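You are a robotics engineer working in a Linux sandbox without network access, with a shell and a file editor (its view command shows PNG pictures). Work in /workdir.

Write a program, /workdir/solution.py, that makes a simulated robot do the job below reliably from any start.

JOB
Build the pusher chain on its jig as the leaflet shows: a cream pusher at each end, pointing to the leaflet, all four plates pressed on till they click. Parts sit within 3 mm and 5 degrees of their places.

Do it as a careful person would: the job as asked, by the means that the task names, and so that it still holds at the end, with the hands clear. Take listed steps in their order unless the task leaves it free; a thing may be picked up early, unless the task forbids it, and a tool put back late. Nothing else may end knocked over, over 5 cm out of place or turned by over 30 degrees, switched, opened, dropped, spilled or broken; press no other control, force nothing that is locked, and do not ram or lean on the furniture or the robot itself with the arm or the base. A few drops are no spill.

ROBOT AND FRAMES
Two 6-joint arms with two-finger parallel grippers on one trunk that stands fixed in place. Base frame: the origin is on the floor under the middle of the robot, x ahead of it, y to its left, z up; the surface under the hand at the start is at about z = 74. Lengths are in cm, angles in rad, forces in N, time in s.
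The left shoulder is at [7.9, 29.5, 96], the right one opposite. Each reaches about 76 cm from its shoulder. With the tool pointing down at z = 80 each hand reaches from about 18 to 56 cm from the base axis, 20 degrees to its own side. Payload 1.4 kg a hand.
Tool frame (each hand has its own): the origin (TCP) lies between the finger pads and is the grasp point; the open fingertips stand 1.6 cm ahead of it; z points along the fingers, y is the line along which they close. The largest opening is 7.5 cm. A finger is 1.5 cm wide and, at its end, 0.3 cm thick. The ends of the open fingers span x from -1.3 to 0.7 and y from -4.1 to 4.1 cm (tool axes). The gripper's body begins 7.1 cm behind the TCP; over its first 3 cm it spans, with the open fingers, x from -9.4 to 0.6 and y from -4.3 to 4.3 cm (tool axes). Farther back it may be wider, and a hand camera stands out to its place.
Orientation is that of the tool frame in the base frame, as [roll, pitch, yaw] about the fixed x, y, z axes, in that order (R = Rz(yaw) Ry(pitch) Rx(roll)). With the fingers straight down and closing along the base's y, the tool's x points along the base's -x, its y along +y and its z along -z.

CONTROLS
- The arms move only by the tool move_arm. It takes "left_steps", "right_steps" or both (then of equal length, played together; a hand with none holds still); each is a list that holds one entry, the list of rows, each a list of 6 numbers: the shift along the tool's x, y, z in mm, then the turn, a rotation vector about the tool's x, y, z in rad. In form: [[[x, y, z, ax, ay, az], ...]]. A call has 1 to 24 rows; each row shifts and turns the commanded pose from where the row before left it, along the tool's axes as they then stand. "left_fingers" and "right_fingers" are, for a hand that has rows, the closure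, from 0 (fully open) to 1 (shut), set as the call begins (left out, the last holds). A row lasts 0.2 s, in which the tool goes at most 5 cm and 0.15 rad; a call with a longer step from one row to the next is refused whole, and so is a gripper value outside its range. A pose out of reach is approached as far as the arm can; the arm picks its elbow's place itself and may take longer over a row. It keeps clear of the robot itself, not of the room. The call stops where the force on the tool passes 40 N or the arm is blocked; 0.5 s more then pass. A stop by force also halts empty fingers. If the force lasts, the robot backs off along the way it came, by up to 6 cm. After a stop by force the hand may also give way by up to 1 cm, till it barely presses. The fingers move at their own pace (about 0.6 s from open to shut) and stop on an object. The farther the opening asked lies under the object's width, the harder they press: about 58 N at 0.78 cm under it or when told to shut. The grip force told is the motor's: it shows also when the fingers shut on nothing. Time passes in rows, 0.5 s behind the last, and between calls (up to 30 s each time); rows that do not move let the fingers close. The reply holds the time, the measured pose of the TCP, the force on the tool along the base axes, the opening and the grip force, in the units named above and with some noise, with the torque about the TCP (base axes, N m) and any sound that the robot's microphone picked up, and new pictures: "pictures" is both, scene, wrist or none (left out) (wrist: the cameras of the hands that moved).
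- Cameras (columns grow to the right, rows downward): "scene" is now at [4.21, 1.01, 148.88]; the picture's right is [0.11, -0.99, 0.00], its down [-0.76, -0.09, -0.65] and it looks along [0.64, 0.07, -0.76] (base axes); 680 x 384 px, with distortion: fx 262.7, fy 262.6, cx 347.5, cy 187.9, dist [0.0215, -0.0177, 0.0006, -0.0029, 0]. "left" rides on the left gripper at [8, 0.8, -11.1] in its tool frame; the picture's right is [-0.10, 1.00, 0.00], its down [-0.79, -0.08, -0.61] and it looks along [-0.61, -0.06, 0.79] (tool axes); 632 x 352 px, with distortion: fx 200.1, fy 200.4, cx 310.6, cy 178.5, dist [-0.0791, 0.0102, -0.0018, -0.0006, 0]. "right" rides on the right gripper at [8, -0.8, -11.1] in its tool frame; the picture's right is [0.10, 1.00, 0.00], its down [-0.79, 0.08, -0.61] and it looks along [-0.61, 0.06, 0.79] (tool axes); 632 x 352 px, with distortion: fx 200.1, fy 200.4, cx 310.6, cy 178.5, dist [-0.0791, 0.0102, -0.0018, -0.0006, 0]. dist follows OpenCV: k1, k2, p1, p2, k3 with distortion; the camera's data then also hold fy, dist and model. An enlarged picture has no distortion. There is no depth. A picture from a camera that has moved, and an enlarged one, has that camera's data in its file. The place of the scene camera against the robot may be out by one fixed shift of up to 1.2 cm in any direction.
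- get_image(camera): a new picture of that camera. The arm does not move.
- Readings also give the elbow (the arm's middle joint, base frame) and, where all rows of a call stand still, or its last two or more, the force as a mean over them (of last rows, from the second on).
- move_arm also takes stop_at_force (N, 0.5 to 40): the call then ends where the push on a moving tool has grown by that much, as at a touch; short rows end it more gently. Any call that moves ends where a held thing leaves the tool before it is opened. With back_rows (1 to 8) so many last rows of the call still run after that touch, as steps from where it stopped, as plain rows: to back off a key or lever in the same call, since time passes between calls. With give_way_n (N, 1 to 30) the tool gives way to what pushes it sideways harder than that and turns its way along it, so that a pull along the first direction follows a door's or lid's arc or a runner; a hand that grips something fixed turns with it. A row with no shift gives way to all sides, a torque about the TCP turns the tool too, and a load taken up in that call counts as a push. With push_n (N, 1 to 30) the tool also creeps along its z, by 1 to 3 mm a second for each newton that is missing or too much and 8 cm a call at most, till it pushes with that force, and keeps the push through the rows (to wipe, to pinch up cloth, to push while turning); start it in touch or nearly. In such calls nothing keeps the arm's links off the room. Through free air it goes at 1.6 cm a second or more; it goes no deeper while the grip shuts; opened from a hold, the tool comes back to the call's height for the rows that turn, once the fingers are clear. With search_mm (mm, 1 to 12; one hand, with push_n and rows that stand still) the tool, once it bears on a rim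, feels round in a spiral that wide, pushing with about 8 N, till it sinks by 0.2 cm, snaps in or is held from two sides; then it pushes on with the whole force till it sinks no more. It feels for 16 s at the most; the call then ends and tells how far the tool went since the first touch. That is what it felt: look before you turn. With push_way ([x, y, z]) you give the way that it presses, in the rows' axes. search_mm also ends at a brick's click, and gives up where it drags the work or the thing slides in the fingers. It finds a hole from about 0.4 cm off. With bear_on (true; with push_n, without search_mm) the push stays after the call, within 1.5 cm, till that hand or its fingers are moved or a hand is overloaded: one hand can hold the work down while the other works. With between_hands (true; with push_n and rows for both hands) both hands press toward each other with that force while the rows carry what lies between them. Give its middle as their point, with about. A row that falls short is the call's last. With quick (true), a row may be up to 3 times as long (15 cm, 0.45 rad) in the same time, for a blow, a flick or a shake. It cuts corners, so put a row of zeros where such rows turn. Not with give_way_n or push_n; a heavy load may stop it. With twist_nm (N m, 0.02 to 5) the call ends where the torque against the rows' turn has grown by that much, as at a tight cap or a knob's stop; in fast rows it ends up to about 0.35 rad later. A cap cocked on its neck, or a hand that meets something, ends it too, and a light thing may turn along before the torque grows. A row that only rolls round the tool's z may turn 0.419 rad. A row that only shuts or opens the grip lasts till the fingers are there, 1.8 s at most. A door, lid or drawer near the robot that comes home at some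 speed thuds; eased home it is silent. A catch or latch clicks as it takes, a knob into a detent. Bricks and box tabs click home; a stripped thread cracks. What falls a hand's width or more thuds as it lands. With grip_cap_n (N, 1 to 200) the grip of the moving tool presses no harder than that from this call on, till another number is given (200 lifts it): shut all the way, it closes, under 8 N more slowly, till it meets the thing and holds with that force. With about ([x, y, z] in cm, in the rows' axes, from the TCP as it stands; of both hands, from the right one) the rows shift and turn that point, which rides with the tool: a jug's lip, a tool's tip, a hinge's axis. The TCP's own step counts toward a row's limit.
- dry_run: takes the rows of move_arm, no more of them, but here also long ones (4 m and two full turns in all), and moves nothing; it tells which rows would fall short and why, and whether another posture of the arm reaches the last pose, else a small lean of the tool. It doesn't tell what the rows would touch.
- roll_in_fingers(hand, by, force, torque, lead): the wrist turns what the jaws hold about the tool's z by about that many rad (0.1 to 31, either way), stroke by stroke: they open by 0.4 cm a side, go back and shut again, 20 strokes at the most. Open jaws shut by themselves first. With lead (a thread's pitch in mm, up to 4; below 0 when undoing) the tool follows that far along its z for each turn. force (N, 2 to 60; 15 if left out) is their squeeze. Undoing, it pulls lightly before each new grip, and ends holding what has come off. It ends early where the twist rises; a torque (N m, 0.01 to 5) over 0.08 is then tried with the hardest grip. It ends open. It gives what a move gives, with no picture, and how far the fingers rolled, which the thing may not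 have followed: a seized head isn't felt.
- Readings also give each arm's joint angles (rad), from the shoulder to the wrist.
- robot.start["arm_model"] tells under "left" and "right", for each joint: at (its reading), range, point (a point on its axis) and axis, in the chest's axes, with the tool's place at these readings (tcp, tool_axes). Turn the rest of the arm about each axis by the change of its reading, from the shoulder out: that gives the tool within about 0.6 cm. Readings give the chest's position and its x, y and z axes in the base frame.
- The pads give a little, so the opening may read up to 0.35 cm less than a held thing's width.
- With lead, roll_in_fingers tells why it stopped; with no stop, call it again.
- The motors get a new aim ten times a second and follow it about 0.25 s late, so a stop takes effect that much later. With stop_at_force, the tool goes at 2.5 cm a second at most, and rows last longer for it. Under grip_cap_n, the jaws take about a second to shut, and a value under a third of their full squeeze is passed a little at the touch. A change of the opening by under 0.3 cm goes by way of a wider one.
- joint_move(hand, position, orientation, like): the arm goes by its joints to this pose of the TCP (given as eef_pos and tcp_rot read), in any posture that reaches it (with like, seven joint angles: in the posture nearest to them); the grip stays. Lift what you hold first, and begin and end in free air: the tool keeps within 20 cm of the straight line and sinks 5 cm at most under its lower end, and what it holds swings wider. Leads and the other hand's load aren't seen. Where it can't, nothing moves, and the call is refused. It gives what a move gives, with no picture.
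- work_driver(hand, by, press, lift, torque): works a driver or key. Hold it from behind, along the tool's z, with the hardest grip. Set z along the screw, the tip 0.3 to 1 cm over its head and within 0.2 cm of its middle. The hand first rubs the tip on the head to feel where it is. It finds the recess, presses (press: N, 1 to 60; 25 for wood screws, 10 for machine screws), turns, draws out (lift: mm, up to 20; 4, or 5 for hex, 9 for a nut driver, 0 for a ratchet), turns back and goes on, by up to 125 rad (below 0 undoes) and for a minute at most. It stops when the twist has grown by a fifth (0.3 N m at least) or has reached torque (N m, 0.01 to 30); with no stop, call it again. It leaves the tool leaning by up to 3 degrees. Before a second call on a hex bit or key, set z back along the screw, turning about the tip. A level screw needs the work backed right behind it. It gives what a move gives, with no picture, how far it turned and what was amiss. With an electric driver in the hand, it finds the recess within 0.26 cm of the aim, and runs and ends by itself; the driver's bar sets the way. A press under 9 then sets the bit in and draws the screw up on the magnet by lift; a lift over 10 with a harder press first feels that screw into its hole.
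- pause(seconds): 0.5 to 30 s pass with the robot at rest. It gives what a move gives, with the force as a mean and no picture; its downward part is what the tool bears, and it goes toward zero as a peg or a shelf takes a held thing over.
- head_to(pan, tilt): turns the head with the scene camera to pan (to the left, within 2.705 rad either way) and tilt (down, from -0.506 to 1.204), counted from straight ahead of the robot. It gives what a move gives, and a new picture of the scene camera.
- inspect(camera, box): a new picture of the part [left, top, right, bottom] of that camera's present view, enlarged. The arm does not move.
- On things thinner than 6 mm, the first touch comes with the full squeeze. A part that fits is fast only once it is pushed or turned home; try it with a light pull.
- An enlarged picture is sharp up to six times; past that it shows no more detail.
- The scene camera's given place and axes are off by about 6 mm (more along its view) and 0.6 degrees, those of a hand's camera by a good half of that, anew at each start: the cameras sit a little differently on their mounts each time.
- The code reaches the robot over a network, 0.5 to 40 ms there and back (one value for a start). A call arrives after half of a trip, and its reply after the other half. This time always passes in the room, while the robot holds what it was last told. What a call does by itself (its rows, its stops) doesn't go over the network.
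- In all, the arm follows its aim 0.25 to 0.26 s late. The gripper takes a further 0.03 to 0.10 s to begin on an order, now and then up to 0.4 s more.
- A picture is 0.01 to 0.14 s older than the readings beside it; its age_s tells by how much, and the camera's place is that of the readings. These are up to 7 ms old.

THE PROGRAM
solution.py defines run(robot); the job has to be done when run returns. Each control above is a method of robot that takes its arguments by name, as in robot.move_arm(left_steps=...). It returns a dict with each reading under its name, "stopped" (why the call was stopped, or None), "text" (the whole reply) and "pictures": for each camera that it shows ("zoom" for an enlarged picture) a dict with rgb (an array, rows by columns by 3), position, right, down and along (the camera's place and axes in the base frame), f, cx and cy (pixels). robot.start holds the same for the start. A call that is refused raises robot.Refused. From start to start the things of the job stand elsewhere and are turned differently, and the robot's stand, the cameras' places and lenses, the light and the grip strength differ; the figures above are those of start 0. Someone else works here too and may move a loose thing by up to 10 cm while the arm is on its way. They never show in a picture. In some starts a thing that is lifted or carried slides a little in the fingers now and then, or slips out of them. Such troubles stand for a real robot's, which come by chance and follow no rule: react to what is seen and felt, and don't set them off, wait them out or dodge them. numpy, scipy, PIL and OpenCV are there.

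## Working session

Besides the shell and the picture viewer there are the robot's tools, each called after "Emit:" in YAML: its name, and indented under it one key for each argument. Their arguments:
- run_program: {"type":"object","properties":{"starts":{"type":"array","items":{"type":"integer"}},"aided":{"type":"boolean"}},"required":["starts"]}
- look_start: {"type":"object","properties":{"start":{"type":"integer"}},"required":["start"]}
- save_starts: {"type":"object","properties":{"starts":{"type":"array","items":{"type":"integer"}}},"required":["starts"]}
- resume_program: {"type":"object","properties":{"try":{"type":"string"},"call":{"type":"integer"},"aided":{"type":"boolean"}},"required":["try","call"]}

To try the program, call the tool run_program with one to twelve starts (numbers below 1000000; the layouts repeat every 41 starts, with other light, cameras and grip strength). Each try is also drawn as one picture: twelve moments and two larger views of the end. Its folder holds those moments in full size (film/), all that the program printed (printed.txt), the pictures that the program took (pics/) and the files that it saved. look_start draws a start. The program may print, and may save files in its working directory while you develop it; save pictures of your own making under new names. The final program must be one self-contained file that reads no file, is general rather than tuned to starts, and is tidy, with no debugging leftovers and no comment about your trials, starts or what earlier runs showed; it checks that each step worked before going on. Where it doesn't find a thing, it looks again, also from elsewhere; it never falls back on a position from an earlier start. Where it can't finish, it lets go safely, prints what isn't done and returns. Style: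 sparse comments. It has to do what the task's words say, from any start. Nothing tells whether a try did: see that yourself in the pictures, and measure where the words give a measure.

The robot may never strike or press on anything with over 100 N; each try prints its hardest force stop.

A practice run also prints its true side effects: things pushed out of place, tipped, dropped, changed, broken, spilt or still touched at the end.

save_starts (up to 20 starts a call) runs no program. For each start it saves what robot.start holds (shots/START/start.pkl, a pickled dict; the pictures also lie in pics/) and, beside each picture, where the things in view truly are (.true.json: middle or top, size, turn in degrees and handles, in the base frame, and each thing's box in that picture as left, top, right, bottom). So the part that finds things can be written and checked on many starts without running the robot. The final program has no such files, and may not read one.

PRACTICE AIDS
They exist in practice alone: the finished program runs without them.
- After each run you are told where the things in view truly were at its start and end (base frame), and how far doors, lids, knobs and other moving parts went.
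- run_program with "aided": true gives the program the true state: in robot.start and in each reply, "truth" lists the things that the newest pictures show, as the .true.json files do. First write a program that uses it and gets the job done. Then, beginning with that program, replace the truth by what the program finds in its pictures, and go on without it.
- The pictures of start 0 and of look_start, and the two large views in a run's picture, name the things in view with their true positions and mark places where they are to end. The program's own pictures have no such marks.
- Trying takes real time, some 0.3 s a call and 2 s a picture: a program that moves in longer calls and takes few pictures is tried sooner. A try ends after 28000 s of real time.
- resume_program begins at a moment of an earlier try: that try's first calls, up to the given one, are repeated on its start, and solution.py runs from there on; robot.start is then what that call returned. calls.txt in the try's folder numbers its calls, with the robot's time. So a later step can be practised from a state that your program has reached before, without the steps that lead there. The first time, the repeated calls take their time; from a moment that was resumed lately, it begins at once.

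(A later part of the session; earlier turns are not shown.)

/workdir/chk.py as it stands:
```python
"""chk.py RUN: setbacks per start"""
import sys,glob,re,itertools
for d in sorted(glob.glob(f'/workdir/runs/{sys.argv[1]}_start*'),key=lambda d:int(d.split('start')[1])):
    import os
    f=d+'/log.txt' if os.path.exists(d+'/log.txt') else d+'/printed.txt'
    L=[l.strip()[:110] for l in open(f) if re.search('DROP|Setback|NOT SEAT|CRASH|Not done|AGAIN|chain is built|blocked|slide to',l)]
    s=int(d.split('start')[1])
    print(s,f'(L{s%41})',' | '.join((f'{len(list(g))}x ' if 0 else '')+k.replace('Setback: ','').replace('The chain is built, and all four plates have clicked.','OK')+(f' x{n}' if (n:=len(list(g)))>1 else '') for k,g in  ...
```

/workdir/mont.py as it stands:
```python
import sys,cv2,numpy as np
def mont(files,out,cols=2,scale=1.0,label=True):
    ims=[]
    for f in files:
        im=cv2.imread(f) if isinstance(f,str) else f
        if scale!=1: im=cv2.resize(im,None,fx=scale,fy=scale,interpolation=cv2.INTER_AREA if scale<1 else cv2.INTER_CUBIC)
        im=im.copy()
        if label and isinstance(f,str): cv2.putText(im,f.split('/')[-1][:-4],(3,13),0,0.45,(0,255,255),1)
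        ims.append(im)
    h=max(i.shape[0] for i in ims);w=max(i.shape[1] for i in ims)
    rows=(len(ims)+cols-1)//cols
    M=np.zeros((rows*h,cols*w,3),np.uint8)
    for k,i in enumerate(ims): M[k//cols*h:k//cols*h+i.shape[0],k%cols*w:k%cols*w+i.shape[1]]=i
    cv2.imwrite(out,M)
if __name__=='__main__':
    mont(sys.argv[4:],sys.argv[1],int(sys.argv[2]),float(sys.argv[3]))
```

Emit:
run_program:
  starts: [133,129,179,180,181,184,185,186,187,188,189,190]

```text
start 133: the program ran to its end; ended at 1298 s after 997 calls; force stops 1, the hardest at 46 N; side effects: none; picture: runs/027_start133/film.png
truly, at the start (base frame, cm): pin link middle [45.5, 31.1, 75.4], turned 25.0 degrees; inner link middle [46.2, -28.6, 74.9], turned 74.0 degrees; pin link middle [34.8, 23.3, 75.4], turned 52.0 degrees; inner link middle [38.2, -19.1, 74.9], turned -111.0 degrees; pin link middle [50.7, 38.6, 75.4], turned -80.0 degrees; inner link middle [45.4, -35.8, 74.9], turned 42.0 degrees; pin link middle [43.1, 38.1, 75.4], turned -45.0 degrees; inner link middle [55.6, -27.9, 74.9], turned -67.0 degrees; pusher plate middle [40.1, 11.2, 75.7], turned 118.0 degrees; plain plate middle [47.8, 12.7, 74.8], turned -90.0 degrees; plain plate middle [44.5, -8.9, 74.6], turned 170.0 degrees; pusher plate middle [35.2, -3.4, 75.5], turned 73.0 degrees
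truly, at the end (base frame, cm): pin link middle [52.5, 10.3, 76.6], turned 91.0 degrees; inner link middle [52.5, 13.9, 76.4], turned 90.0 degrees; pin link middle [52.5, 17.5, 76.6], turned 90.0 degrees; inner link middle [52.5, -7.5, 76.4], turned 90.0 degrees; pin link middle [52.5, 3.2, 76.6], turned -91.0 degrees; inner link middle [52.6, 6.7, 76.4], turned -90.0 degrees; pin link middle [52.5, -3.9, 76.6], turned -91.0 degrees; inner link middle [52.5, -0.4, 76.4], turned 91.0 degrees; pusher plate middle [55.4, 17.6, 78.0], turned -90.0 degrees; plain plate middle [52.5, 3.2, 77.5], turned 89.0 degrees; plain plate middle [52.5, 10.3, 77.5], turned 90.0 degrees; pusher plate middle [55.4, -4.0, 78.0], turned -91.0 degrees

start 129: the program ran to its end; ended at 1401 s after 1043 calls; force stops 0; side effects: none; picture: runs/027_start129/film.png
truly, at the start (base frame, cm): pin link middle [37.7, 40.8, 75.4], turned 11.0 degrees; inner link middle [37.0, -0.4, 74.9], turned 67.0 degrees; pin link middle [55.6, 36.1, 75.4], turned -145.0 degrees; inner link middle [68.4, -5.6, 74.9], turned -169.0 degrees; pin link middle [41.8, 23.3, 75.4], turned -111.0 degrees; inner link middle [46.2, -38.3, 74.9], turned 162.0 degrees; pin link middle [54.1, 24.6, 75.4], turned 13.0 degrees; inner link middle [67.6, -43.2, 74.9], turned 176.0 degrees; pusher plate middle [56.3, 4.3, 76.1], turned 154.0 degrees; plain plate middle [47.4, 8.3, 74.8], turned -8.0 degrees; plain plate middle [50.8, -18.0, 74.8], turned -174.0 degrees; pusher plate middle [50.4, -12.3, 74.8], turned -176.0 degrees
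truly, at the end (base frame, cm): pin link middle [57.5, -9.0, 76.6], turned 90.0 degrees; inner link middle [57.5, 9.0, 76.4], turned -91.0 degrees; pin link middle [57.5, -1.8, 76.6], turned -90.0 degrees; inner link middle [57.5, -12.5, 76.4], turned -90.0 degrees; pin link middle [57.5, 12.5, 76.6], turned -90.0 degrees; inner link middle [57.6, -5.3, 76.4], turned 90.0 degrees; pin link middle [57.5, 5.4, 76.6], turned 90.0 degrees; inner link middle [57.5, 1.8, 76.4], turned 91.0 degrees; pusher plate middle [60.4, -8.9, 78.0], turned -90.0 degrees; plain plate middle [57.5, 5.4, 77.5], turned 90.0 degrees; plain plate middle [57.5, -1.8, 77.5], turned 90.0 degrees; pusher plate middle [60.3, 12.5, 78.0], turned -90.0 degrees

start 179: the program ran to its end; ended at 1098 s after 783 calls; force stops 0; side effects: none; picture: runs/027_start179/film.png
truly, at the start (base frame, cm): pin link middle [43.2, 23.7, 75.4], turned 111.0 degrees; inner link middle [47.9, -35.9, 74.9], turned 61.0 degrees; pin link middle [38.1, 34.7, 75.4], turned -163.0 degrees; inner link middle [56.0, -24.7, 74.9], turned -161.0 degrees; pin link middle [46.4, 13.7, 75.4], turned 32.0 degrees; inner link middle [46.8, -28.4, 74.9], turned -42.0 degrees; pin link middle [31.2, 8.0, 75.4], turned -169.0 degrees; inner link middle [38.4, -46.7, 74.9], turned -34.0 degrees; pusher plate middle [50.0, 3.3, 76.0], turned 23.0 degrees; plain plate middle [39.4, 13.3, 74.5], turned -90.0 degrees; plain plate middle [45.2, -16.7, 74.5], turned -140.0 degrees; pusher plate middle [46.7, -10.3, 75.0], turned -167.0 degrees
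truly, at the end (base frame, cm): pin link middle [52.5, 0.4, 76.6], turned 89.0 degrees; inner link middle [52.5, -10.4, 76.4], turned -89.0 degrees; pin link middle [52.5, -6.8, 76.6], turned -90.0 degrees; inner link middle [52.5, -17.6, 76.4], turned -90.0 degrees; pin link middle [52.5, 7.5, 76.6], turned 91.0 degrees; inner link middle [52.5, -3.2, 76.4], turned -91.0 degrees; pin link middle [52.5, -13.9, 76.6], turned 90.0 degrees; inner link middle [52.5, 4.0, 76.4], turned -90.0 degrees; pusher plate middle [55.4, 7.6, 78.0], turned -89.0 degrees; plain plate middle [52.5, 0.4, 77.5], turned 89.0 degrees; plain plate middle [52.5, -6.8, 77.5], turned -90.0 degrees; pusher plate middle [55.3, -13.9, 78.0], turned -90.0 degrees
  return _methods._mean(a, axis=axis, dtype=dtype,
  ret = um.true_divide(

start 180: the program ran to its end; ended at 1263 s after 911 calls; force stops 0; side effects: none; picture: runs/027_start180/film.png
truly, at the start (base frame, cm): pin link middle [36.8, 36.6, 75.4], turned 25.0 degrees; inner link middle [28.2, -22.7, 74.9], turned -113.0 degrees; pin link middle [41.9, 50.4, 75.4], turned 48.0 degrees; inner link middle [59.4, -34.4, 74.9], turned 32.0 degrees; pin link middle [36.7, 29.5, 75.4], turned 18.0 degrees; inner link middle [57.8, -17.1, 74.9], turned -4.0 degrees; pin link middle [50.7, 45.9, 75.4], turned 52.0 degrees; inner link middle [40.9, -25.1, 74.9], turned -101.0 degrees; pusher plate middle [41.1, 15.5, 75.4], turned -46.0 degrees; plain plate middle [29.5, 19.1, 75.6], turned 141.0 degrees; plain plate middle [37.1, -11.4, 74.6], turned -6.0 degrees; pusher plate middle [27.6, 1.5, 75.2], turned 9.0 degrees; leaflet middle [69.1, 16.8, 87.3], turned -82.0 degrees
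truly, at the end (base frame, cm): pin link middle [47.5, 10.4, 76.6], turned -89.0 degrees; inner link middle [47.5, -7.5, 76.4], turned 89.0 degrees; pin link middle [47.5, 3.2, 76.6], turned 90.0 degrees; inner link middle [47.5, 13.9, 76.4], turned -91.0 degrees; pin link middle [47.5, 17.5, 76.6], turned 90.0 degrees; inner link middle [47.5, 6.8, 76.4], turned 90.0 degrees; pin link middle [47.5, -3.9, 76.6], turned 90.0 degrees; inner link middle [47.5, -0.4, 76.4], turned 90.0 degrees; pusher plate middle [50.3, 17.5, 78.0], turned -90.0 degrees; plain plate middle [47.5, 10.4, 77.5], turned -90.0 degrees; plain plate middle [47.5, 3.2, 77.5], turned 90.0 degrees; pusher plate middle [50.3, -3.9, 78.0], turned -89.0 degrees

start 181: the program ran to its end; ended at 1410 s after 875 calls; force stops 0; side effects: none; picture: runs/027_start181/film.png
truly, at the start (base frame, cm): pin link middle [37.4, 48.5, 75.4], turned -118.0 degrees; inner link middle [47.4, -27.4, 74.9], turned -83.0 degrees; pin link middle [30.1, 28.8, 75.4], turned -23.0 degrees; inner link middle [34.8, -16.5, 74.9], turned 60.0 degrees; pin link middle [21.7, 27.0, 75.4], turned 174.0 degrees; inner link middle [50.7, -19.6, 74.9], turned -104.0 degrees; pin link middle [39.1, 40.8, 75.4], turned -60.0 degrees; inner link middle [35.3, -22.3, 74.9], turned -171.0 degrees; pusher plate middle [29.3, 9.0, 76.3], turned -90.0 degrees; plain plate middle [28.8, 16.9, 75.3], turned -90.0 degrees; plain plate middle [44.8, 1.8, 75.5], turned -77.0 degrees; pusher plate middle [29.5, -2.2, 75.8], turned -92.0 degrees
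truly, at the end (base frame, cm): inner link middle [42.6, 13.9, 76.4], turned -90.0 degrees; pin link middle [42.5, 17.5, 76.6], turned -89.0 degrees; inner link middle [42.5, -7.5, 76.4], turned 90.0 degrees; pin link middle [42.5, -4.0, 76.6], turned -90.0 degrees; inner link middle [42.5, -0.4, 76.4], turned -89.0 degrees; pin link middle [42.5, 10.4, 76.6], turned -90.0 degrees; inner link middle [42.5, 6.8, 76.4], turned -90.0 degrees; pusher plate middle [45.4, 17.6, 78.0], turned -90.0 degrees; plain plate middle [42.5, 3.2, 77.5], turned -91.0 degrees; plain plate middle [42.5, 10.4, 77.5], turned 90.0 degrees; pusher plate middle [45.3, -3.9, 78.0], turned -90.0 degrees

start 184: the program ran to its end; ended at 1049 s after 806 calls; force stops 0; side effects: none; picture: runs/027_start184/film.png
truly, at the start (base frame, cm): pin link middle [49.6, 44.1, 75.4], turned -129.0 degrees; inner link middle [28.5, -16.9, 74.9], turned 45.0 degrees; pin link middle [33.0, 37.2, 75.4], turned -134.0 degrees; inner link middle [53.0, -22.6, 74.9], turned -103.0 degrees; pin link middle [26.0, 39.6, 75.4], turned -95.0 degrees; inner link middle [42.9, -20.5, 74.9], turned -107.0 degrees; pin link middle [44.4, 36.6, 75.4], turned 147.0 degrees; inner link middle [37.1, -15.1, 74.9], turned 116.0 degrees; pusher plate middle [40.1, 14.1, 74.8], turned -173.0 degrees; plain plate middle [30.2, 24.5, 75.6], turned -60.0 degrees; plain plate middle [38.6, -7.9, 74.2], turned 28.0 degrees; pusher plate middle [27.5, 4.4, 74.9], turned -127.0 degrees
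truly, at the end (base frame, cm): pin link middle [47.5, 8.2, 76.6], turned -90.0 degrees; inner link middle [47.5, 19.0, 76.4], turned -91.0 degrees; pin link middle [47.5, 22.6, 76.6], turned -90.0 degrees; inner link middle [47.5, 4.7, 76.4], turned -90.0 degrees; pin link middle [47.5, 1.1, 76.6], turned -90.0 degrees; inner link middle [47.4, 11.8, 76.4], turned -90.0 degrees; pin link middle [47.5, 15.4, 76.6], turned 90.0 degrees; inner link middle [47.5, -2.5, 76.4], turned -90.0 degrees; pusher plate middle [50.3, 22.5, 78.0], turned -90.0 degrees; plain plate middle [47.5, 15.4, 77.5], turned -90.0 degrees; plain plate middle [47.5, 8.2, 77.5], turned -90.0 degrees; pusher plate middle [50.3, 1.1, 78.0], turned -90.0 degrees

start 185: the program ran to its end; ended at 1029 s after 789 calls; force stops 0; side effects: none; picture: runs/027_start185/film.png
truly, at the start (base frame, cm): pin link middle [51.1, 35.8, 75.4], turned -41.0 degrees; inner link middle [50.9, -37.4, 74.9], turned 175.0 degrees; pin link middle [40.9, 25.0, 75.4], turned -119.0 degrees; inner link middle [40.0, -35.2, 74.9], turned 80.0 degrees; pin link middle [38.1, 35.3, 75.4], turned -145.0 degrees; inner link middle [55.9, -24.7, 74.9], turned 74.0 degrees; pin link middle [27.8, 47.2, 75.4], turned 180.0 degrees; inner link middle [42.0, -24.6, 74.9], turned -1.0 degrees; pusher plate middle [27.9, 10.5, 74.9], turned -134.0 degrees; plain plate middle [33.2, 23.0, 74.5], turned -116.0 degrees; plain plate middle [40.0, -12.2, 74.5], turned -39.0 degrees; pusher plate middle [38.2, 8.8, 75.3], turned 174.0 degrees
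truly, at the end (base frame, cm): pin link middle [47.5, 3.2, 76.6], turned -91.0 degrees; inner link middle [47.6, 6.8, 76.4], turned -90.0 degrees; pin link middle [47.5, 17.5, 76.6], turned -91.0 degrees; inner link middle [47.5, -0.4, 76.4], turned -89.0 degrees; pin link middle [47.5, 10.4, 76.6], turned -89.0 degrees; inner link middle [47.5, 14.0, 76.4], turned 89.0 degrees; pin link middle [47.5, -3.9, 76.6], turned 90.0 degrees; inner link middle [47.5, -7.5, 76.4], turned 90.0 degrees; pusher plate middle [50.4, 17.5, 78.0], turned -91.0 degrees; plain plate middle [47.5, 10.4, 77.5], turned 91.0 degrees; plain plate middle [47.5, 3.2, 77.5], turned 89.0 degrees; pusher plate middle [50.4, -3.9, 78.0], turned -90.0 degrees

start 186: the program ran to its end; ended at 1176 s after 871 calls; force stops 0; side effects: none; picture: runs/027_start186/film.png
truly, at the start (base frame, cm): pin link middle [47.8, 27.0, 75.4], turned 87.0 degrees; inner link middle [46.9, -33.4, 74.9], turned 56.0 degrees; pin link middle [23.3, 18.6, 75.4], turned 174.0 degrees; inner link middle [30.7, -33.6, 74.9], turned 105.0 degrees; pin link middle [25.5, 32.0, 75.4], turned 48.0 degrees; inner link middle [37.0, -46.9, 74.9], turned -15.0 degrees; pin link middle [21.2, 8.2, 75.4], turned 32.0 degrees; inner link middle [46.0, -49.6, 74.9], turned -98.0 degrees; pusher plate middle [40.0, -5.0, 76.0], turned -21.0 degrees; plain plate middle [43.2, 3.4, 75.6], turned 40.0 degrees; plain plate middle [21.2, -21.4, 74.2], turned 47.0 degrees; pusher plate middle [42.6, -17.9, 76.0], turned 28.0 degrees; leaflet middle [65.5, -0.5, 87.3], turned -109.0 degrees
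truly, at the end (base frame, cm): pin link middle [42.5, 2.6, 76.6], turned 90.0 degrees; inner link middle [42.5, -1.0, 76.4], turned 90.0 degrees; pin link middle [42.5, -18.9, 76.6], turned -90.0 degrees; inner link middle [42.5, -8.2, 76.4], turned -89.0 degrees; pin link middle [42.5, -4.7, 76.6], turned -90.0 degrees; inner link middle [42.6, -15.4, 76.4], turned 90.0 degrees; pin link middle [42.5, -11.8, 76.6], turned -90.0 degrees; inner link middle [42.5, -22.5, 76.4], turned 89.0 degrees; pusher plate middle [45.3, 2.6, 78.0], turned -90.0 degrees; plain plate middle [42.5, -11.8, 77.5], turned -90.0 degrees; plain plate middle [42.5, -4.7, 77.5], turned -90.0 degrees; pusher plate middle [45.4, -18.9, 78.0], turned -90.0 degrees

start 187: the program ran to its end; ended at 1060 s after 823 calls; force stops 0; side effects: none; picture: runs/027_start187/film.png
truly, at the start (base frame, cm): pin link middle [32.1, 28.1, 75.4], turned 69.0 degrees; inner link middle [39.8, -26.9, 74.9], turned 151.0 degrees; pin link middle [45.9, 29.0, 75.4], turned -129.0 degrees; inner link middle [35.2, -16.9, 74.9], turned 67.0 degrees; pin link middle [52.6, 43.3, 75.4], turned 154.0 degrees; inner link middle [26.7, 4.2, 74.9], turned 71.0 degrees; pin link middle [40.9, 20.4, 75.4], turned 68.0 degrees; inner link middle [29.4, -29.0, 74.9], turned 83.0 degrees; pusher plate middle [29.9, 13.1, 75.5], turned 117.0 degrees; plain plate middle [48.8, 10.3, 75.6], turned 149.0 degrees; plain plate middle [28.7, -9.2, 75.3], turned -169.0 degrees; pusher plate middle [45.4, 1.9, 75.9], turned -88.0 degrees
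truly, at the end (base frame, cm): pin link middle [47.5, 10.4, 76.6], turned 90.0 degrees; inner link middle [47.6, -0.4, 76.4], turned -90.0 degrees; pin link middle [47.5, 3.2, 76.6], turned -90.0 degrees; inner link middle [47.5, -7.5, 76.4], turned 89.0 degrees; pin link middle [47.5, -4.0, 76.6], turned 90.0 degrees; inner link middle [47.6, 13.9, 76.4], turned 89.0 degrees; pin link middle [47.5, 17.5, 76.6], turned 91.0 degrees; inner link middle [47.5, 6.8, 76.4], turned 90.0 degrees; pusher plate middle [50.4, -4.0, 78.0], turned -90.0 degrees; plain plate middle [47.5, 10.4, 77.5], turned 90.0 degrees; plain plate middle [47.5, 3.2, 77.5], turned -90.0 degrees; pusher plate middle [50.4, 17.5, 78.0], turned -89.0 degrees

start 188: the program ran to its end; ended at 1236 s after 917 calls; force stops 0; side effects: none; picture: runs/027_start188/film.png
truly, at the start (base frame, cm): pin link middle [62.1, 37.8, 75.4], turned 4.0 degrees; inner link middle [33.3, -18.5, 74.9], turned 95.0 degrees; pin link middle [62.5, 24.1, 75.4], turned 129.0 degrees; inner link middle [45.7, -25.7, 74.9], turned -121.0 degrees; pin link middle [56.6, 30.8, 75.4], turned -145.0 degrees; inner link middle [36.4, -30.5, 74.9], turned 162.0 degrees; pin link middle [51.1, 20.6, 75.4], turned 153.0 degrees; inner link middle [57.6, -28.4, 74.9], turned 138.0 degrees; pusher plate middle [50.8, -3.5, 76.1], turned 142.0 degrees; plain plate middle [54.0, 12.9, 75.6], turned -11.0 degrees; plain plate middle [44.0, -7.0, 74.6], turned 37.0 degrees; pusher plate middle [33.8, -4.4, 75.6], turned -19.0 degrees
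truly, at the end (base frame, cm): pin link middle [52.5, -9.0, 76.6], turned -90.0 degrees; inner link middle [52.5, -5.4, 76.4], turned -91.0 degrees; pin link middle [52.5, -1.8, 76.6], turned 90.0 degrees; inner link middle [52.5, -12.6, 76.4], turned 91.0 degrees; pin link middle [52.5, 5.3, 76.6], turned -90.0 degrees; inner link middle [52.5, 8.9, 76.4], turned 91.0 degrees; pin link middle [52.5, 12.5, 76.6], turned -90.0 degrees; inner link middle [52.5, 1.8, 76.4], turned 90.0 degrees; pusher plate middle [55.3, -9.0, 78.0], turned -89.0 degrees; plain plate middle [52.5, 5.3, 77.5], turned 90.0 degrees; plain plate middle [52.5, -1.8, 77.5], turned 90.0 degrees; pusher plate middle [55.3, 12.5, 78.0], turned -90.0 degrees

start 189: the program ran to its end; ended at 1222 s after 981 calls; force stops 0; side effects: none; picture: runs/027_start189/film.png
truly, at the start (base frame, cm): pin link middle [43.6, 36.9, 75.4], turned 22.0 degrees; inner link middle [43.6, -25.7, 74.9], turned -29.0 degrees; pin link middle [48.7, 29.2, 75.4], turned 43.0 degrees; inner link middle [48.2, -15.9, 74.9], turned -178.0 degrees; pin link middle [60.5, 49.0, 75.4], turned 6.0 degrees; inner link middle [53.8, -27.5, 74.9], turned 65.0 degrees; pin link middle [43.9, 43.2, 75.4], turned -165.0 degrees; inner link middle [57.5, -38.2, 74.9], turned -153.0 degrees; pusher plate middle [28.9, 9.6, 75.6], turned -150.0 degrees; plain plate middle [38.8, 28.2, 74.2], turned 66.0 degrees; plain plate middle [34.8, -6.7, 74.8], turned -177.0 degrees; pusher plate middle [34.3, 1.0, 76.3], turned -90.0 degrees
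truly, at the end (base frame, cm): pin link middle [47.5, 3.2, 76.6], turned -90.0 degrees; inner link middle [47.5, -7.6, 76.4], turned 90.0 degrees; pin link middle [47.5, 17.6, 76.6], turned 89.0 degrees; inner link middle [47.5, 14.0, 76.4], turned -90.0 degrees; pin link middle [47.5, -4.0, 76.6], turned -90.0 degrees; inner link middle [47.5, -0.4, 76.4], turned 90.0 degrees; inner link middle [47.5, 6.8, 76.4], turned -89.0 degrees; pusher plate middle [50.4, -4.0, 78.0], turned -90.0 degrees; plain plate middle [47.5, 3.2, 77.5], turned -90.0 degrees; plain plate middle [47.5, 10.4, 77.5], turned 91.0 degrees; pusher plate middle [50.4, 17.5, 78.0], turned -91.0 degrees

start 190: the program ran to its end; ended at 1210 s after 930 calls; force stops 0; side effects: none; picture: runs/027_start190/film.png
truly, at the start (base frame, cm): pin link middle [49.6, 18.7, 75.4], turned 104.0 degrees; inner link middle [39.5, -31.9, 74.9], turned -11.0 degrees; pin link middle [44.9, 25.1, 75.4], turned -87.0 degrees; inner link middle [29.5, -28.9, 74.9], turned 121.0 degrees; pin link middle [28.3, 18.7, 75.4], turned -48.0 degrees; inner link middle [33.8, -53.1, 74.9], turned 35.0 degrees; pin link middle [40.4, 15.1, 75.4], turned -12.0 degrees; inner link middle [49.8, -33.8, 74.9], turned -171.0 degrees; pusher plate middle [30.7, -0.6, 75.3], turned -86.0 degrees; plain plate middle [48.4, 0.3, 75.6], turned -136.0 degrees; plain plate middle [33.6, -11.7, 75.6], turned 122.0 degrees; pusher plate middle [30.4, -13.3, 75.7], turned 56.0 degrees; leaflet middle [73.0, -14.7, 87.3], turned -79.0 degrees
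truly, at the end (base frame, cm): pin link middle [47.5, 0.4, 76.6], turned 90.0 degrees; inner link middle [47.5, -10.4, 76.4], turned 90.0 degrees; pin link middle [47.5, -6.9, 76.6], turned -90.0 degrees; inner link middle [47.5, 4.0, 76.4], turned -90.0 degrees; pin link middle [47.5, -14.0, 76.6], turned 89.0 degrees; inner link middle [47.5, -17.6, 76.4], turned -90.0 degrees; pin link middle [47.5, 7.6, 76.6], turned 90.0 degrees; inner link middle [47.5, -3.2, 76.4], turned -90.0 degrees; pusher plate middle [50.3, 7.6, 78.0], turned -90.0 degrees; plain plate middle [47.5, 0.4, 77.5], turned -90.0 degrees; plain plate middle [47.5, -6.9, 77.5], turned -90.0 degrees; pusher plate middle [50.3, -14.0, 78.0], turned -91.0 degrees
```

```bash
cd /workdir && python chk.py 027; grep -h "^white" runs/027_start*/log.txt | sed 's/np.float64//g; s/[()]//g' | cut -c1-130; grep -n -B14 -A12 "^STOP" runs/027_start133/log.txt | cut -c1-200
```

```text
129 (L6) blocked [ 2.98 -0.34  7.29] | the fingers do not get round the inner link | blocked [ 2.68 -1.25  4.87] | the fingers do not get round the inner link | OK
133 (L10) the left arm fell short: stopped in row 1 (left hand): the force on the tool passed its limit at 46 N | OK
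179 (L15) OK
180 (L16) OK
181 (L17) no plain plate is to be found within reach | one plain plate is not where it was seen x2 | OK
184 (L20) OK
185 (L21) OK
186 (L22) OK
187 (L23) OK
188 (L24) OK
189 (L25) NOT SEATED x2 | OK
190 (L26) one plain plate is not where it was seen | OK
white [1.07 1.   0.92]
white left [1.14 1.01 0.85] [1.13, 1.14, 1.21, 1.1, 1.26, 1.18, 1.1, 1.11]
white right [1.24 0.99 0.78] [1.23, 1.31, 1.23, 1.2, 1.37, 1.19, 1.2, 1.29]
white [1.11 0.99 0.89]
white left [1.14 1.01 0.86] [1.14, 1.19, 1.11, 1.11, 1.18, 1.1, 1.2, 1.1]
white right [1.1 1.  0.9] [1.08, 1.1, 1.11, 1.06, 1.07, 1.16, 1.07, 1.08]
white [1.03 1.01 0.97]
white left [1.03 1.01 0.96] [1.01, 1.05, nan, 1.07, 1.13, 1.03, 1.01, 1.0]
white right [1.08 1.   0.92] [1.07, 1.13, 1.11, 1.12, 1.05, 1.06, 1.06, 1.06]
white [0.98 1.01 1.  ]
white left [1.   1.   0.99] [1.01, 1.02, 0.99, 1.0, 0.98, 0.98, 1.0, 0.98]
white right [1.03 1.   0.96] [1.03, 1.06, 1.03, 1.05, 1.02, 1.03, 1.01, 1.03]
white [0.99 1.   1.02]
white left [1.01 1.01 0.99] [1.01, 1.01, 1.0, 1.0, 1.0, 1.06, 1.03, 1.0]
white right [0.98 1.01 1.01] [0.98, 0.97, 0.97, 0.97, 0.97, 0.97, 1.0, 0.97]
white [1.04 0.99 0.97]
white left [1.05 1.04 0.91] [1.01, 1.11, 0.92, 1.04, 1.08, 1.01, 1.02, 1.0]
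white right [1.07 0.99 0.94] [1.04, 1.04, 1.08, 1.11, 1.04, 1.04, 1.04, 1.12]
white [1.02 1.   0.97]
white left [1.04 1.   0.96] [1.03, 1.06, 1.04, 1.02, 1.06, 1.03, 1.02, 1.02]
white right [1.06 1.   0.94] [1.04, 1.09, 1.08, 1.06, 1.03, 1.09, 1.04, 1.1]
white [1.01 0.99 1.  ]
white left [1.09 1.   0.92] [1.08, 1.14, 1.17, 1.06, 1.05, 1.07, 1.12, 1.08]
white right [1.02 1.01 0.97] [0.99, 1.06, 0.98, 1.05, 0.99, 1.1, 0.99, 1.0]
white [0.98 0.97 1.05]
white left [1.02 1.   0.98] [1.0, 1.06, 1.01, 1.02, 1.06, 1.05, 1.01, 1.01]
white right [1. 1. 1.] [0.99, 0.99, 1.02, 1.01, 0.99, 1.01, 1.0, 1.0]
white [0.95 1.   1.06]
white left [1.01 1.01 0.98] [0.97, 1.01, 0.96, 1.0, 1.05, 1.03, 0.96, 0.96]
white right [0.98 1.02 1.  ] [0.96, 1.05, 0.94, 0.95, 1.01, 0.94, 1.05, 0.97]
white [0.95 0.99 1.07]
white left [0.98 0.99 1.03] [0.96, 1.02, 0.98, 0.98, 1.02, 0.97, 0.97, 0.97]
white right [0.97 0.99 1.04] [0.96, 0.96, 0.95, 0.95, 0.99, 0.99, 0.94, 0.95]
white [0.99 1.01 1.  ]
white left [1.05 1.01 0.95] [1.04, 1.09, 1.05, 1.03, 1.08, 1.04, 1.02, 1.03]
white right [1.05 1.02 0.93] [1.04, 1.03, 1.01, 1.09, 1.04, 1.11, 1.01, 1.02]
338-  over: at [-0.32 -0.3   7.24] rot [ 0.38  0.21 -0.12] F [-3.9  0.7  1.3] gap 1.62
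339-   servo 1 [ 1.28  0.02  2.2  -0.23 -0.57  0.15]
340-[96] jig 0.74 n 182 d [ 0.32 -0.21  0.12  0.02  0.12 -0.01]
341-[97] examine 0.98 [ 0.51 -0.16  2.41] rot [0.64 0.33 0.25]
342-   servo 7 [-0.11 -0.51 -1.16 -0.21 -0.26 -0.18]
343-   HEARD snap
344-   force 4 off [-0.96  1.26 -2.28] F [-2.16  0.2   4.37] clicks 1
345-   force 8 off [-1.45  1.1  -2.91] F [-2.87  0.66  8.24] clicks 1
346-[98] locate plain plate [0.91 0.84] ends 0.87 face 1.00 share 1.00 tilt 56.7 z 74.67 d [-3.11  2.19 -0.62  0.3  -2.76 -0.55]
347-[99] locate pusher plate [0.76] ends 0.78 face 1.00 share 0.95 tilt 8.2 z 74.69 d [-2.4   2.06 -0.73 -0.49  1.04 -0.73]
348-== plain plate [47.95 13.21] left w5.4/5.4 pitch 49 to [39.88 24.05 74.  ] cost 3.6
349-   servo 2 [ 0.12 -0.48 -0.6  -0.16 -0.33  0.13]
350-   servo 4 [ 0.32 -0.11  0.82 -0.18  0.12 -0.06]
351-[100] locate plain plate [0.68] ends 0.58 face 0.70 share 0.72 tilt 69.5 z 74.59 d [ -1.41   0.24  -0.8    1.37 -12.64   3.75]
352:STOP stopped in row 1 (left hand): the force on the tool passed its limit at 46 N (the readings are from after the stop); the commanded pose is now the measured one [ 0.56  0.69  2.32 -0.83  2.06 
353-Setback: the left arm fell short: stopped in row 1 (left hand): the force on the tool passed its limit at 46 N (the readings are from after the stop); the commanded pose is now the measured one
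354-   pusher plate [0.93 0.91] next 0.44
355-   plain plate [0.98 0.87] next 0.6
356-
357-  part pusher plate [42.83 12.95 74.74] tilt 7 score 0.93
358-  part pusher plate [38.23 -3.91 75.52] tilt 24 score 0.91
359-  part plain plate [48.17 13.06 74.85] tilt 54 score 0.87
360-[101] locate plain plate [0.98] ends 0.97 face 1.00 share 1.00 tilt 55.2 z 74.80 d [-0.95  1.13 -0.48  0.81 -1.08  0.19]
361-[102] locate pusher plate [0.83] ends 0.82 face 1.00 share 0.96 tilt 7.5 z 74.78 d [-1.36  1.68  0.41 -0.2   0.39 -0.29]
362-== plain plate [48.07 13.17] left w5.4/5.4 pitch 33 to [41.41 25.69 74.  ] cost 4.9
363-   servo 1 [ 0.48  0.96 -0.25 -0.05 -0.32  0.18]
364-   servo 6 [-0.95 -0.01 -0.21 -0.11  0.07 -0.05]
```

```bash
cd /workdir && grep -n -E "==|blocked|Setback|locate inner" runs/027_start129/log.txt | head -24 | cut -c1-190; echo; grep -n -B12 -A3 "Setback" runs/027_start181/log.txt | grep -v servo | cut -c1-190; echo; grep -n -B7 -A3 "NOT SEATED" runs/027_start189/log.txt | cut -c1-190
```

```text
61:== pusher plate [56.83  6.49] right w1.2/1.2 pitch 44 to [ 57.5  -20.82  74.  ] cost 3.3
72:[5] locate inner link [0.72] ends 0.74 face 1.00 share 0.73 tilt 0.4 z 74.12 d [-0.08  2.49  0.81  1.71 -0.24  0.58]
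73:== inner link [67.8 -5.8] right w1.8/1.8 pitch 45 to [50.28 -4.81 74.  ] cost 5.7
76:[6] locate inner link [0.16] ends 0.30 face 0.00 share 0.35 tilt 0.4 z 74.36 d [-1.96  0.89  2.37  0.55  0.29  0.12]
85:== pin link [41.25 23.37] left w4.38/4.38 pitch 23 to -10.8 cost 0.8
105:== pin link [53.75 24.43] left w4.38/4.38 pitch 23 to -3.6 cost 1.2
125:== pin link [55.38 35.99] left w4.38/4.38 pitch 38 to 3.6 cost 2.2
147:== pin link [37.36 40.94] left w4.38/4.38 pitch 0 to [35.74 12.81 74.  ] cost 3.4
159:== pin link [35.74 12.73] right w4.38/4.38 pitch 23 to 10.8 cost 1.1
190:[49] locate inner link [0.89] ends 0.82 face 1.00 share 1.00 tilt 1.5 z 74.05 d [-3.03  1.49  0.4  -0.35  0.79 -0.01]
191:== inner link [36.24 -0.37] left w1.8/1.8 pitch 15 to -7.200000000000001 cost 0.7
194:[50] locate inner link [0.83] ends 0.77 face 0.88 share 1.00 tilt 1.5 z 74.03 d [-0.36  0.18 -0.21  0.37 -0.15 -0.06]
215:[58] locate inner link [0.8] ends 0.68 face 1.00 share 1.00 tilt 0.1 z 74.16 d [-2.51  0.32  0.69  0.3   2.69  0.4 ]
217:== inner link [50.5  -4.92] right w1.8/1.8 pitch 30 to 14.4 cost 1.8
220:[60] locate inner link [0.92] ends 0.90 face 0.80 share 1.00 tilt 1.0 z 74.04 d [-0.66 -0.16 -1.17  0.16  1.08 -0.11]
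245:[68] locate inner link [0.81] ends 0.69 face 0.92 share 1.00 tilt 0.7 z 74.16 d [ 1.36  0.02  1.33  1.03 -1.18  0.35]
246:== inner link [ 45.39 -38.65] right w5.4/5.4 pitch 29 to 7.2 cost 3.2
249:[69] locate inner link [0.73] ends 0.60 face 1.00 share 1.00 tilt 0.9 z 74.12 d [-0.63 -0.18 -0.4  -0.08  0.15  0.07]
281:[77] locate inner link [0.84] ends 0.90 face 1.00 share 1.00 tilt 0.3 z 74.36 d [ 3.35  0.65  3.16  2.06 -0.85  0.28]
282:== inner link [ 66.79 -43.61] right w1.8/1.8 pitch 37 to [38.96 22.26 74.  ] cost 5.8
285:[78] locate inner link [0.77] ends 0.78 face 1.00 share 1.00 tilt 0.1 z 74.41 d [ 0.28 -0.17  0.46  0.15  0.02  0.03]
288:blocked [ 2.98 -0.34  7.29]
289:Setback: the fingers do not get round the inner link
299:[79] locate inner link [0.83] ends 0.90 face 1.00 share 1.00 tilt 0.2 z 74.33 d [ 2.94  0.55  2.91  2.08 -0.78  0.34]

318-  over: at [ 0.01 -0.36  9.29] rot [-0.02  0.02 -0.06] F [-0.8  0.5 -1.1] gap 1.63
320-[90] jig 0.69 n 209 d [-0.36  0.52 -1.42  0.08  0.11  0.16]
321-[91] examine 0.97 [-0.89 -0.17  4.02] rot [ 0.54  0.02 -0.6 ]
323-   HEARD snap
324-   force 4 off [-0.05 -0.53 -0.72] F [-1.76  0.91  7.55] clicks 1
325-   force 8 off [ 0.11 -0.59 -1.42] F [ 0.52 -0.6  11.82] clicks 1
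326-   plain plate [0.98] next 0.4
327-
328-   plain plate [0.98 0.59] next 0.47
329-
330:Setback: no plain plate is to be found within reach
331-   pusher plate [0.91 0.89] next 0.45
332-   plain plate [0.98 0.88] next 0.66
333-
334-  part pusher plate [27.61  9.25 75.58] tilt 0 score 0.91
335-  part pusher plate [27.7  -1.78 75.59] tilt 25 score 0.89
336-  part plain plate [43.64 17.81 75.52] tilt 4 score 0.88
337-[92] locate plain plate [0.85 0.59] ends 0.94 face 0.89 share 0.44 tilt 5.8 z 75.48 d [ 0.14  0.32 -0.35 -1.43  0.68  1.07]
338-[93] locate plain plate [0.85 0.6 ] ends 0.94 face 0.89 share 0.44 tilt 5.8 z 75.50 d [ 0.15  0.25 -0.2  -1.43  0.67  1.1 ]
339:Setback: one plain plate is not where it was seen
340-   pusher plate [0.92 0.89] next 0.46
341-   plain plate [0.98] next 0.57
342-
343-  part pusher plate [27.61  9.25 75.58] tilt 0 score 0.92
344-  part pusher plate [27.71 -1.78 75.59] tilt 24 score 0.89
345-   plain plate [0.98] next 0.41
346-
347-   plain plate [0.98 0.78] next 0.52
348-
349-[94] locate plain plate [0.96 0.71] ends 0.99 face 0.66 share 0.53 tilt 0.6 z 75.25 d [ 0.55 -0.92 -1.04  0.44 -0.58  0.13]
350-[95] locate plain plate [0.96 0.7 ] ends 0.99 face 0.69 share 0.54 tilt 0.8 z 75.25 d [ 0.55 -0.95 -1.    0.29 -0.57  0.14]
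351:Setback: one plain plate is not where it was seen
352-   pusher plate [0.91 0.89] next 0.46
353-   plain plate [0.98] next 0.5
354-

293-   trim 4 [ 1.1  -0.71  0.06]
294-  down 1.25: at [-0.01 -0.09 12.01] rot [ 0.16 -0.1  -0.6 ] F [ 5.2 -3.5 -0.2] gap 1.65
295-  down -0.10: at [0.28 0.5  9.81] rot [ 0.36 -0.13 -0.04] F [-1.9  1.   4.1] gap 1.65
296-  down -0.60: at [0.35 1.23 6.2 ] rot [ 0.53 -0.11  0.02] F [-4.2  2.5  3.8] gap 1.65
297-  down -0.10: at [0.39 1.23 7.21] rot [ 0.46 -0.01  0.01] F [-2.7  1.7  0.3] gap 1.65
298-[81] jig 0.53 n 316 d [-0.22  0.37 -0.04 -0.05  0.21  0.1 ]
299-[82] examine 0.75 [0.72 0.   6.61] rot [ 3.69 -0.27  0.46]
300:NOT SEATED
301-[83] locate inner link [0.8] ends 0.81 face 1.00 share 1.00 tilt 4.5 z 76.31 d [ 0.41  0.51  0.89  0.38 -0.92 -0.16]
302-== inner link [46.68  6.98] left w1.8/1.8 pitch 16 to 0.0 cost 1.7
303-   servo 0 [-0.38 -1.06  3.72 -0.3  -0.52 -0.14]
--
426-[120] jig 0.61 n 330 d [-0.3  -0.39 -0.75 -0.   -0.03 -0.01]
427-   servo 0 [ 0.15  0.75  0.09 -0.24  0.2   0.25]
428-   trim 2 [ 0.27  0.23 -0.03]
429-  over: at [ 0.22 -0.27  7.68] rot [0.17 0.35 0.02] F [-0.5  1.   0.8] gap 1.09
430-   servo 0 [-1.77  0.07  2.06  0.11 -0.49 -0.23]
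431-[121] jig 0.61 n 227 d [0.89 0.66 0.12 0.03 0.27 0.16]
432-[122] examine 0.74 [ 0.65 -0.19  6.06] rot [-4.29  7.02 -0.8 ]
433:NOT SEATED
434-[123] locate pusher plate [0.8] ends 0.77 face 1.00 share 0.94 tilt 9.8 z 78.10 d [-0.9   1.06  1.21  1.89  0.38 -0.59]
435-== pusher plate [46.58 17.86] left w1.2/1.2 pitch 9 to -10.8 cost 1.7
436-   servo 1 [-0.24  1.13  3.78 -0.12 -0.51 -0.01]
```

```bash
cd /workdir && sed -n '354,400p' runs/027_start181/log.txt | grep -v servo | cut -c1-190; grep -n -E "part plain|== plain" runs/027_start181/log.txt | head -12| cut -c1-150; sed -n '283,325p' runs/027_start129/log.txt | cut -c1-170; python mont.py /tmp/m.png 3 0.75 runs/027_start181/{v092.jpg,v094.jpg,film/*10*} runs/027_start129/v07[78].jpg runs/027_start133/v100.jpg
```

```text
  part pusher plate [27.61  9.26 75.58] tilt 0 score 0.91
  part pusher plate [27.71 -1.78 75.58] tilt 24 score 0.89
   plain plate [0.98] next 0.43

   plain plate [0.98] next 0.4

   plain plate [0.98] next 0.27

   plain plate [0.98 0.81] next 0.61

[96] locate plain plate [0.78] ends 0.86 face 1.00 share 1.00 tilt 44.2 z 75.13 d [-1.36  0.23 -1.46  0.3  -0.5   0.15]
== plain plate [29.73 17.14] left w5.4/5.4 pitch 22 to 3.6 cost 2.9
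[97] locate plain plate [0.66] ends 0.82 face 1.00 share 1.00 tilt 44.0 z 75.12 d [-0.28  0.66 -0.11  0.07 -0.21  0.08]
shut gap 5.12 for 5.4 touches False miss [ 0.15 -0.09  0.03 -0.05 -0.32 -0.03] F [-0.39  0.19  1.24]
[98] in hand 0.78 share 0.88 gap 5.12 d [ 0.47 -0.03  0.19 -0.12  0.61 -0.24]
[99] in hand 0.97 share 0.88 gap 5.12 d [ 0.11 -0.   -0.17  0.07 -0.12  0.1 ]
[100] jig 0.58 n 562 d [-0.31  0.86  0.53  0.04  0.34 -0.39]
[101] in hand 0.97 share 0.88 gap 5.12 d [-0.01  0.04 -0.02  0.   -0.22 -0.02]
[102] jig 0.58 n 549 d [ 0.43  0.29  0.7  -0.03  0.1   0.11]
   trim 10 [-0.37  0.2  -0.11]
  over: at [0.2  0.36 9.73] rot [-0.34 -0.01  0.11] F [-3.3  2.2  0.2] gap 5.12
[103] jig 0.68 n 218 d [ 0.14 -1.7  -1.75  0.07 -0.21  0.25]
[104] examine 0.98 [-1.11 -0.4   4.08] rot [ 0.22  0.16 -0.71]
   HEARD snap
   force 4 off [ 0.2  -0.34 -1.98] F [ 1.83 -1.31  7.73] clicks 2
   force 8 off [ 0.49 -1.05 -2.93] F [-0.49  0.53  9.92] clicks 2
   pusher plate [0.91 0.89] next 0.47

  part pusher plate [27.61  9.26 75.58] tilt 0 score 0.91
  part pusher plate [27.71 -1.78 75.59] tilt 24 score 0.89
[105] locate pusher plate [0.83] ends 0.76 face 0.60 share 0.92 tilt 0.6 z 75.65 d [-0.38 -0.46  0.71  1.04  0.01  0.66]
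== pusher plate [27.57  9.21] left w1.2/1.2 pitch 1 to -10.8 cost 0.0
[106] locate pusher plate [0.82] ends 0.74 face 0.67 share 0.94 tilt 0.9 z 75.63 d [-0.2  -0.12 -0.18  0.08 -0.39  0.08]
17:  part plain plate [45.68  1.94 75.87] tilt 13 score 0.90
57:  part plain plate [45.67  1.94 75.88] tilt 13 score 0.90
59:== plain plate [45.93  2.03] left w5.4/5.4 pitch 29 to [37.14 24.91 74.  ] cost 4.8
161:  part plain plate [37.75 24.72 74.04] tilt 3 score 0.98
300:  part plain plate [37.75 24.72 74.04] tilt 2 score 0.98
302:== plain plate [37.7  24.72] left w1.8/1.8 pitch 7 to -3.6 cost 0.7
336:  part plain plate [43.64 17.81 75.52] tilt 4 score 0.88
366:== plain plate [29.73 17.14] left w5.4/5.4 pitch 22 to 3.6 cost 2.9
   servo 2 [ 0.98  0.37  3.42 -0.35 -0.28  0.11]
   servo 6 [-0.61  0.53 -2.05 -0.21 -0.35  0.02]
[78] locate inner link [0.77] ends 0.78 face 1.00 share 1.00 tilt 0.1 z 74.41 d [ 0.28 -0.17  0.46  0.15  0.02  0.03]
   servo 3 [-0.41 -0.37  0.67  0.03 -0.18  0.11]
   servo 4 [-2.98  0.34 -7.29  0.02  0.48 -0.06]
blocked [ 2.98 -0.34  7.29]
Setback: the fingers do not get round the inner link
   pusher plate [0.93 0.89] next 0.57
   inner link [0.86 0.8  0.78 0.67] next 0.68
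   plain plate [0.98 0.98] next 0.57

  part pusher plate [ 57.4  -20.85  74.06] tilt 1 score 0.93
  part pusher plate [49.43 -9.7  74.57] tilt 11 score 0.89
  part inner link [ 66.46 -43.68  74.04] tilt 2 score 0.67
  part plain plate [ 50.17 -18.33  74.62] tilt 13 score 0.98
  part plain plate [47.06  8.09 74.61] tilt 1 score 0.98
[79] locate inner link [0.83] ends 0.90 face 1.00 share 1.00 tilt 0.2 z 74.33 d [ 2.94  0.55  2.91  2.08 -0.78  0.34]
== inner link [ 66.75 -43.62] right w1.8/1.8 pitch 37 to [35.71  2.41 74.  ] cost 7.5
   servo 0 [-0.49 -0.56  2.62 -0.11 -0.17 -0.19]
   servo 1 [-0.35 -0.73 -1.   -0.14 -0.11 -0.05]
[80] locate inner link [0.76] ends 0.78 face 1.00 share 1.00 tilt 0.2 z 74.38 d [ 0.11  0.4   0.43 -0.02  0.05  0.02]
   servo 2 [-0.3  -0.04  1.87 -0.19 -0.01 -0.02]
   servo 4 [-2.68  1.25 -4.87  0.07  0.24  0.13]
blocked [ 2.68 -1.25  4.87]
Setback: the fingers do not get round the inner link
   pusher plate [0.93 0.89] next 0.57
   inner link [0.86 0.8  0.78 0.61] next 0.68
   plain plate [0.98 0.98] next 0.56

  part pusher plate [ 57.4  -20.85  74.06] tilt 1 score 0.93
  part pusher plate [49.43 -9.7  74.57] tilt 11 score 0.89
  part inner link [ 66.45 -43.68  74.05] tilt 2 score 0.61
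  part plain plate [47.06  8.09 74.61] tilt 1 score 0.98
  part plain plate [ 50.17 -18.33  74.62] tilt 13 score 0.98
[81] locate inner link [0.84] ends 0.91 face 1.00 share 1.00 tilt 0.3 z 74.30 d [ 2.91  0.51  2.52  2.08 -0.79  0.25]
== inner link [ 66.75 -43.62] right w1.8/1.8 pitch 37 to [39.77 19.97 74.  ] cost 8.0
   servo 4 [ 0.56  0.57  2.97 -0.08 -0.26 -0.05]
   servo 7 [-0.4  -0.45  0.52 -0.02 -0.04 -0.19]
[82] locate inner link [0.77] ends 0.79 face 1.00 share 1.00 tilt 0.3 z 74.32 d [-0.01  0.41  0.21 -0.02  0.02  0.08]
   servo 1 [-0.12 -0.21 -0.25  0.02  0.18 -0.17]
   servo 4 [-2.73  0.25 -3.23 -0.01  0.41 -0.07]
shut gap 1.64 for 1.8 touches False miss [ 2.51 -0.26  2.63  0.01 -0.4   0.07] F [ 3.99 -0.91 -0.07]
[83] in hand 0.77 share 0.77 gap 1.64 d [ 3.44  0.01 -0.08 -0.09  0.49 -0.13]
```

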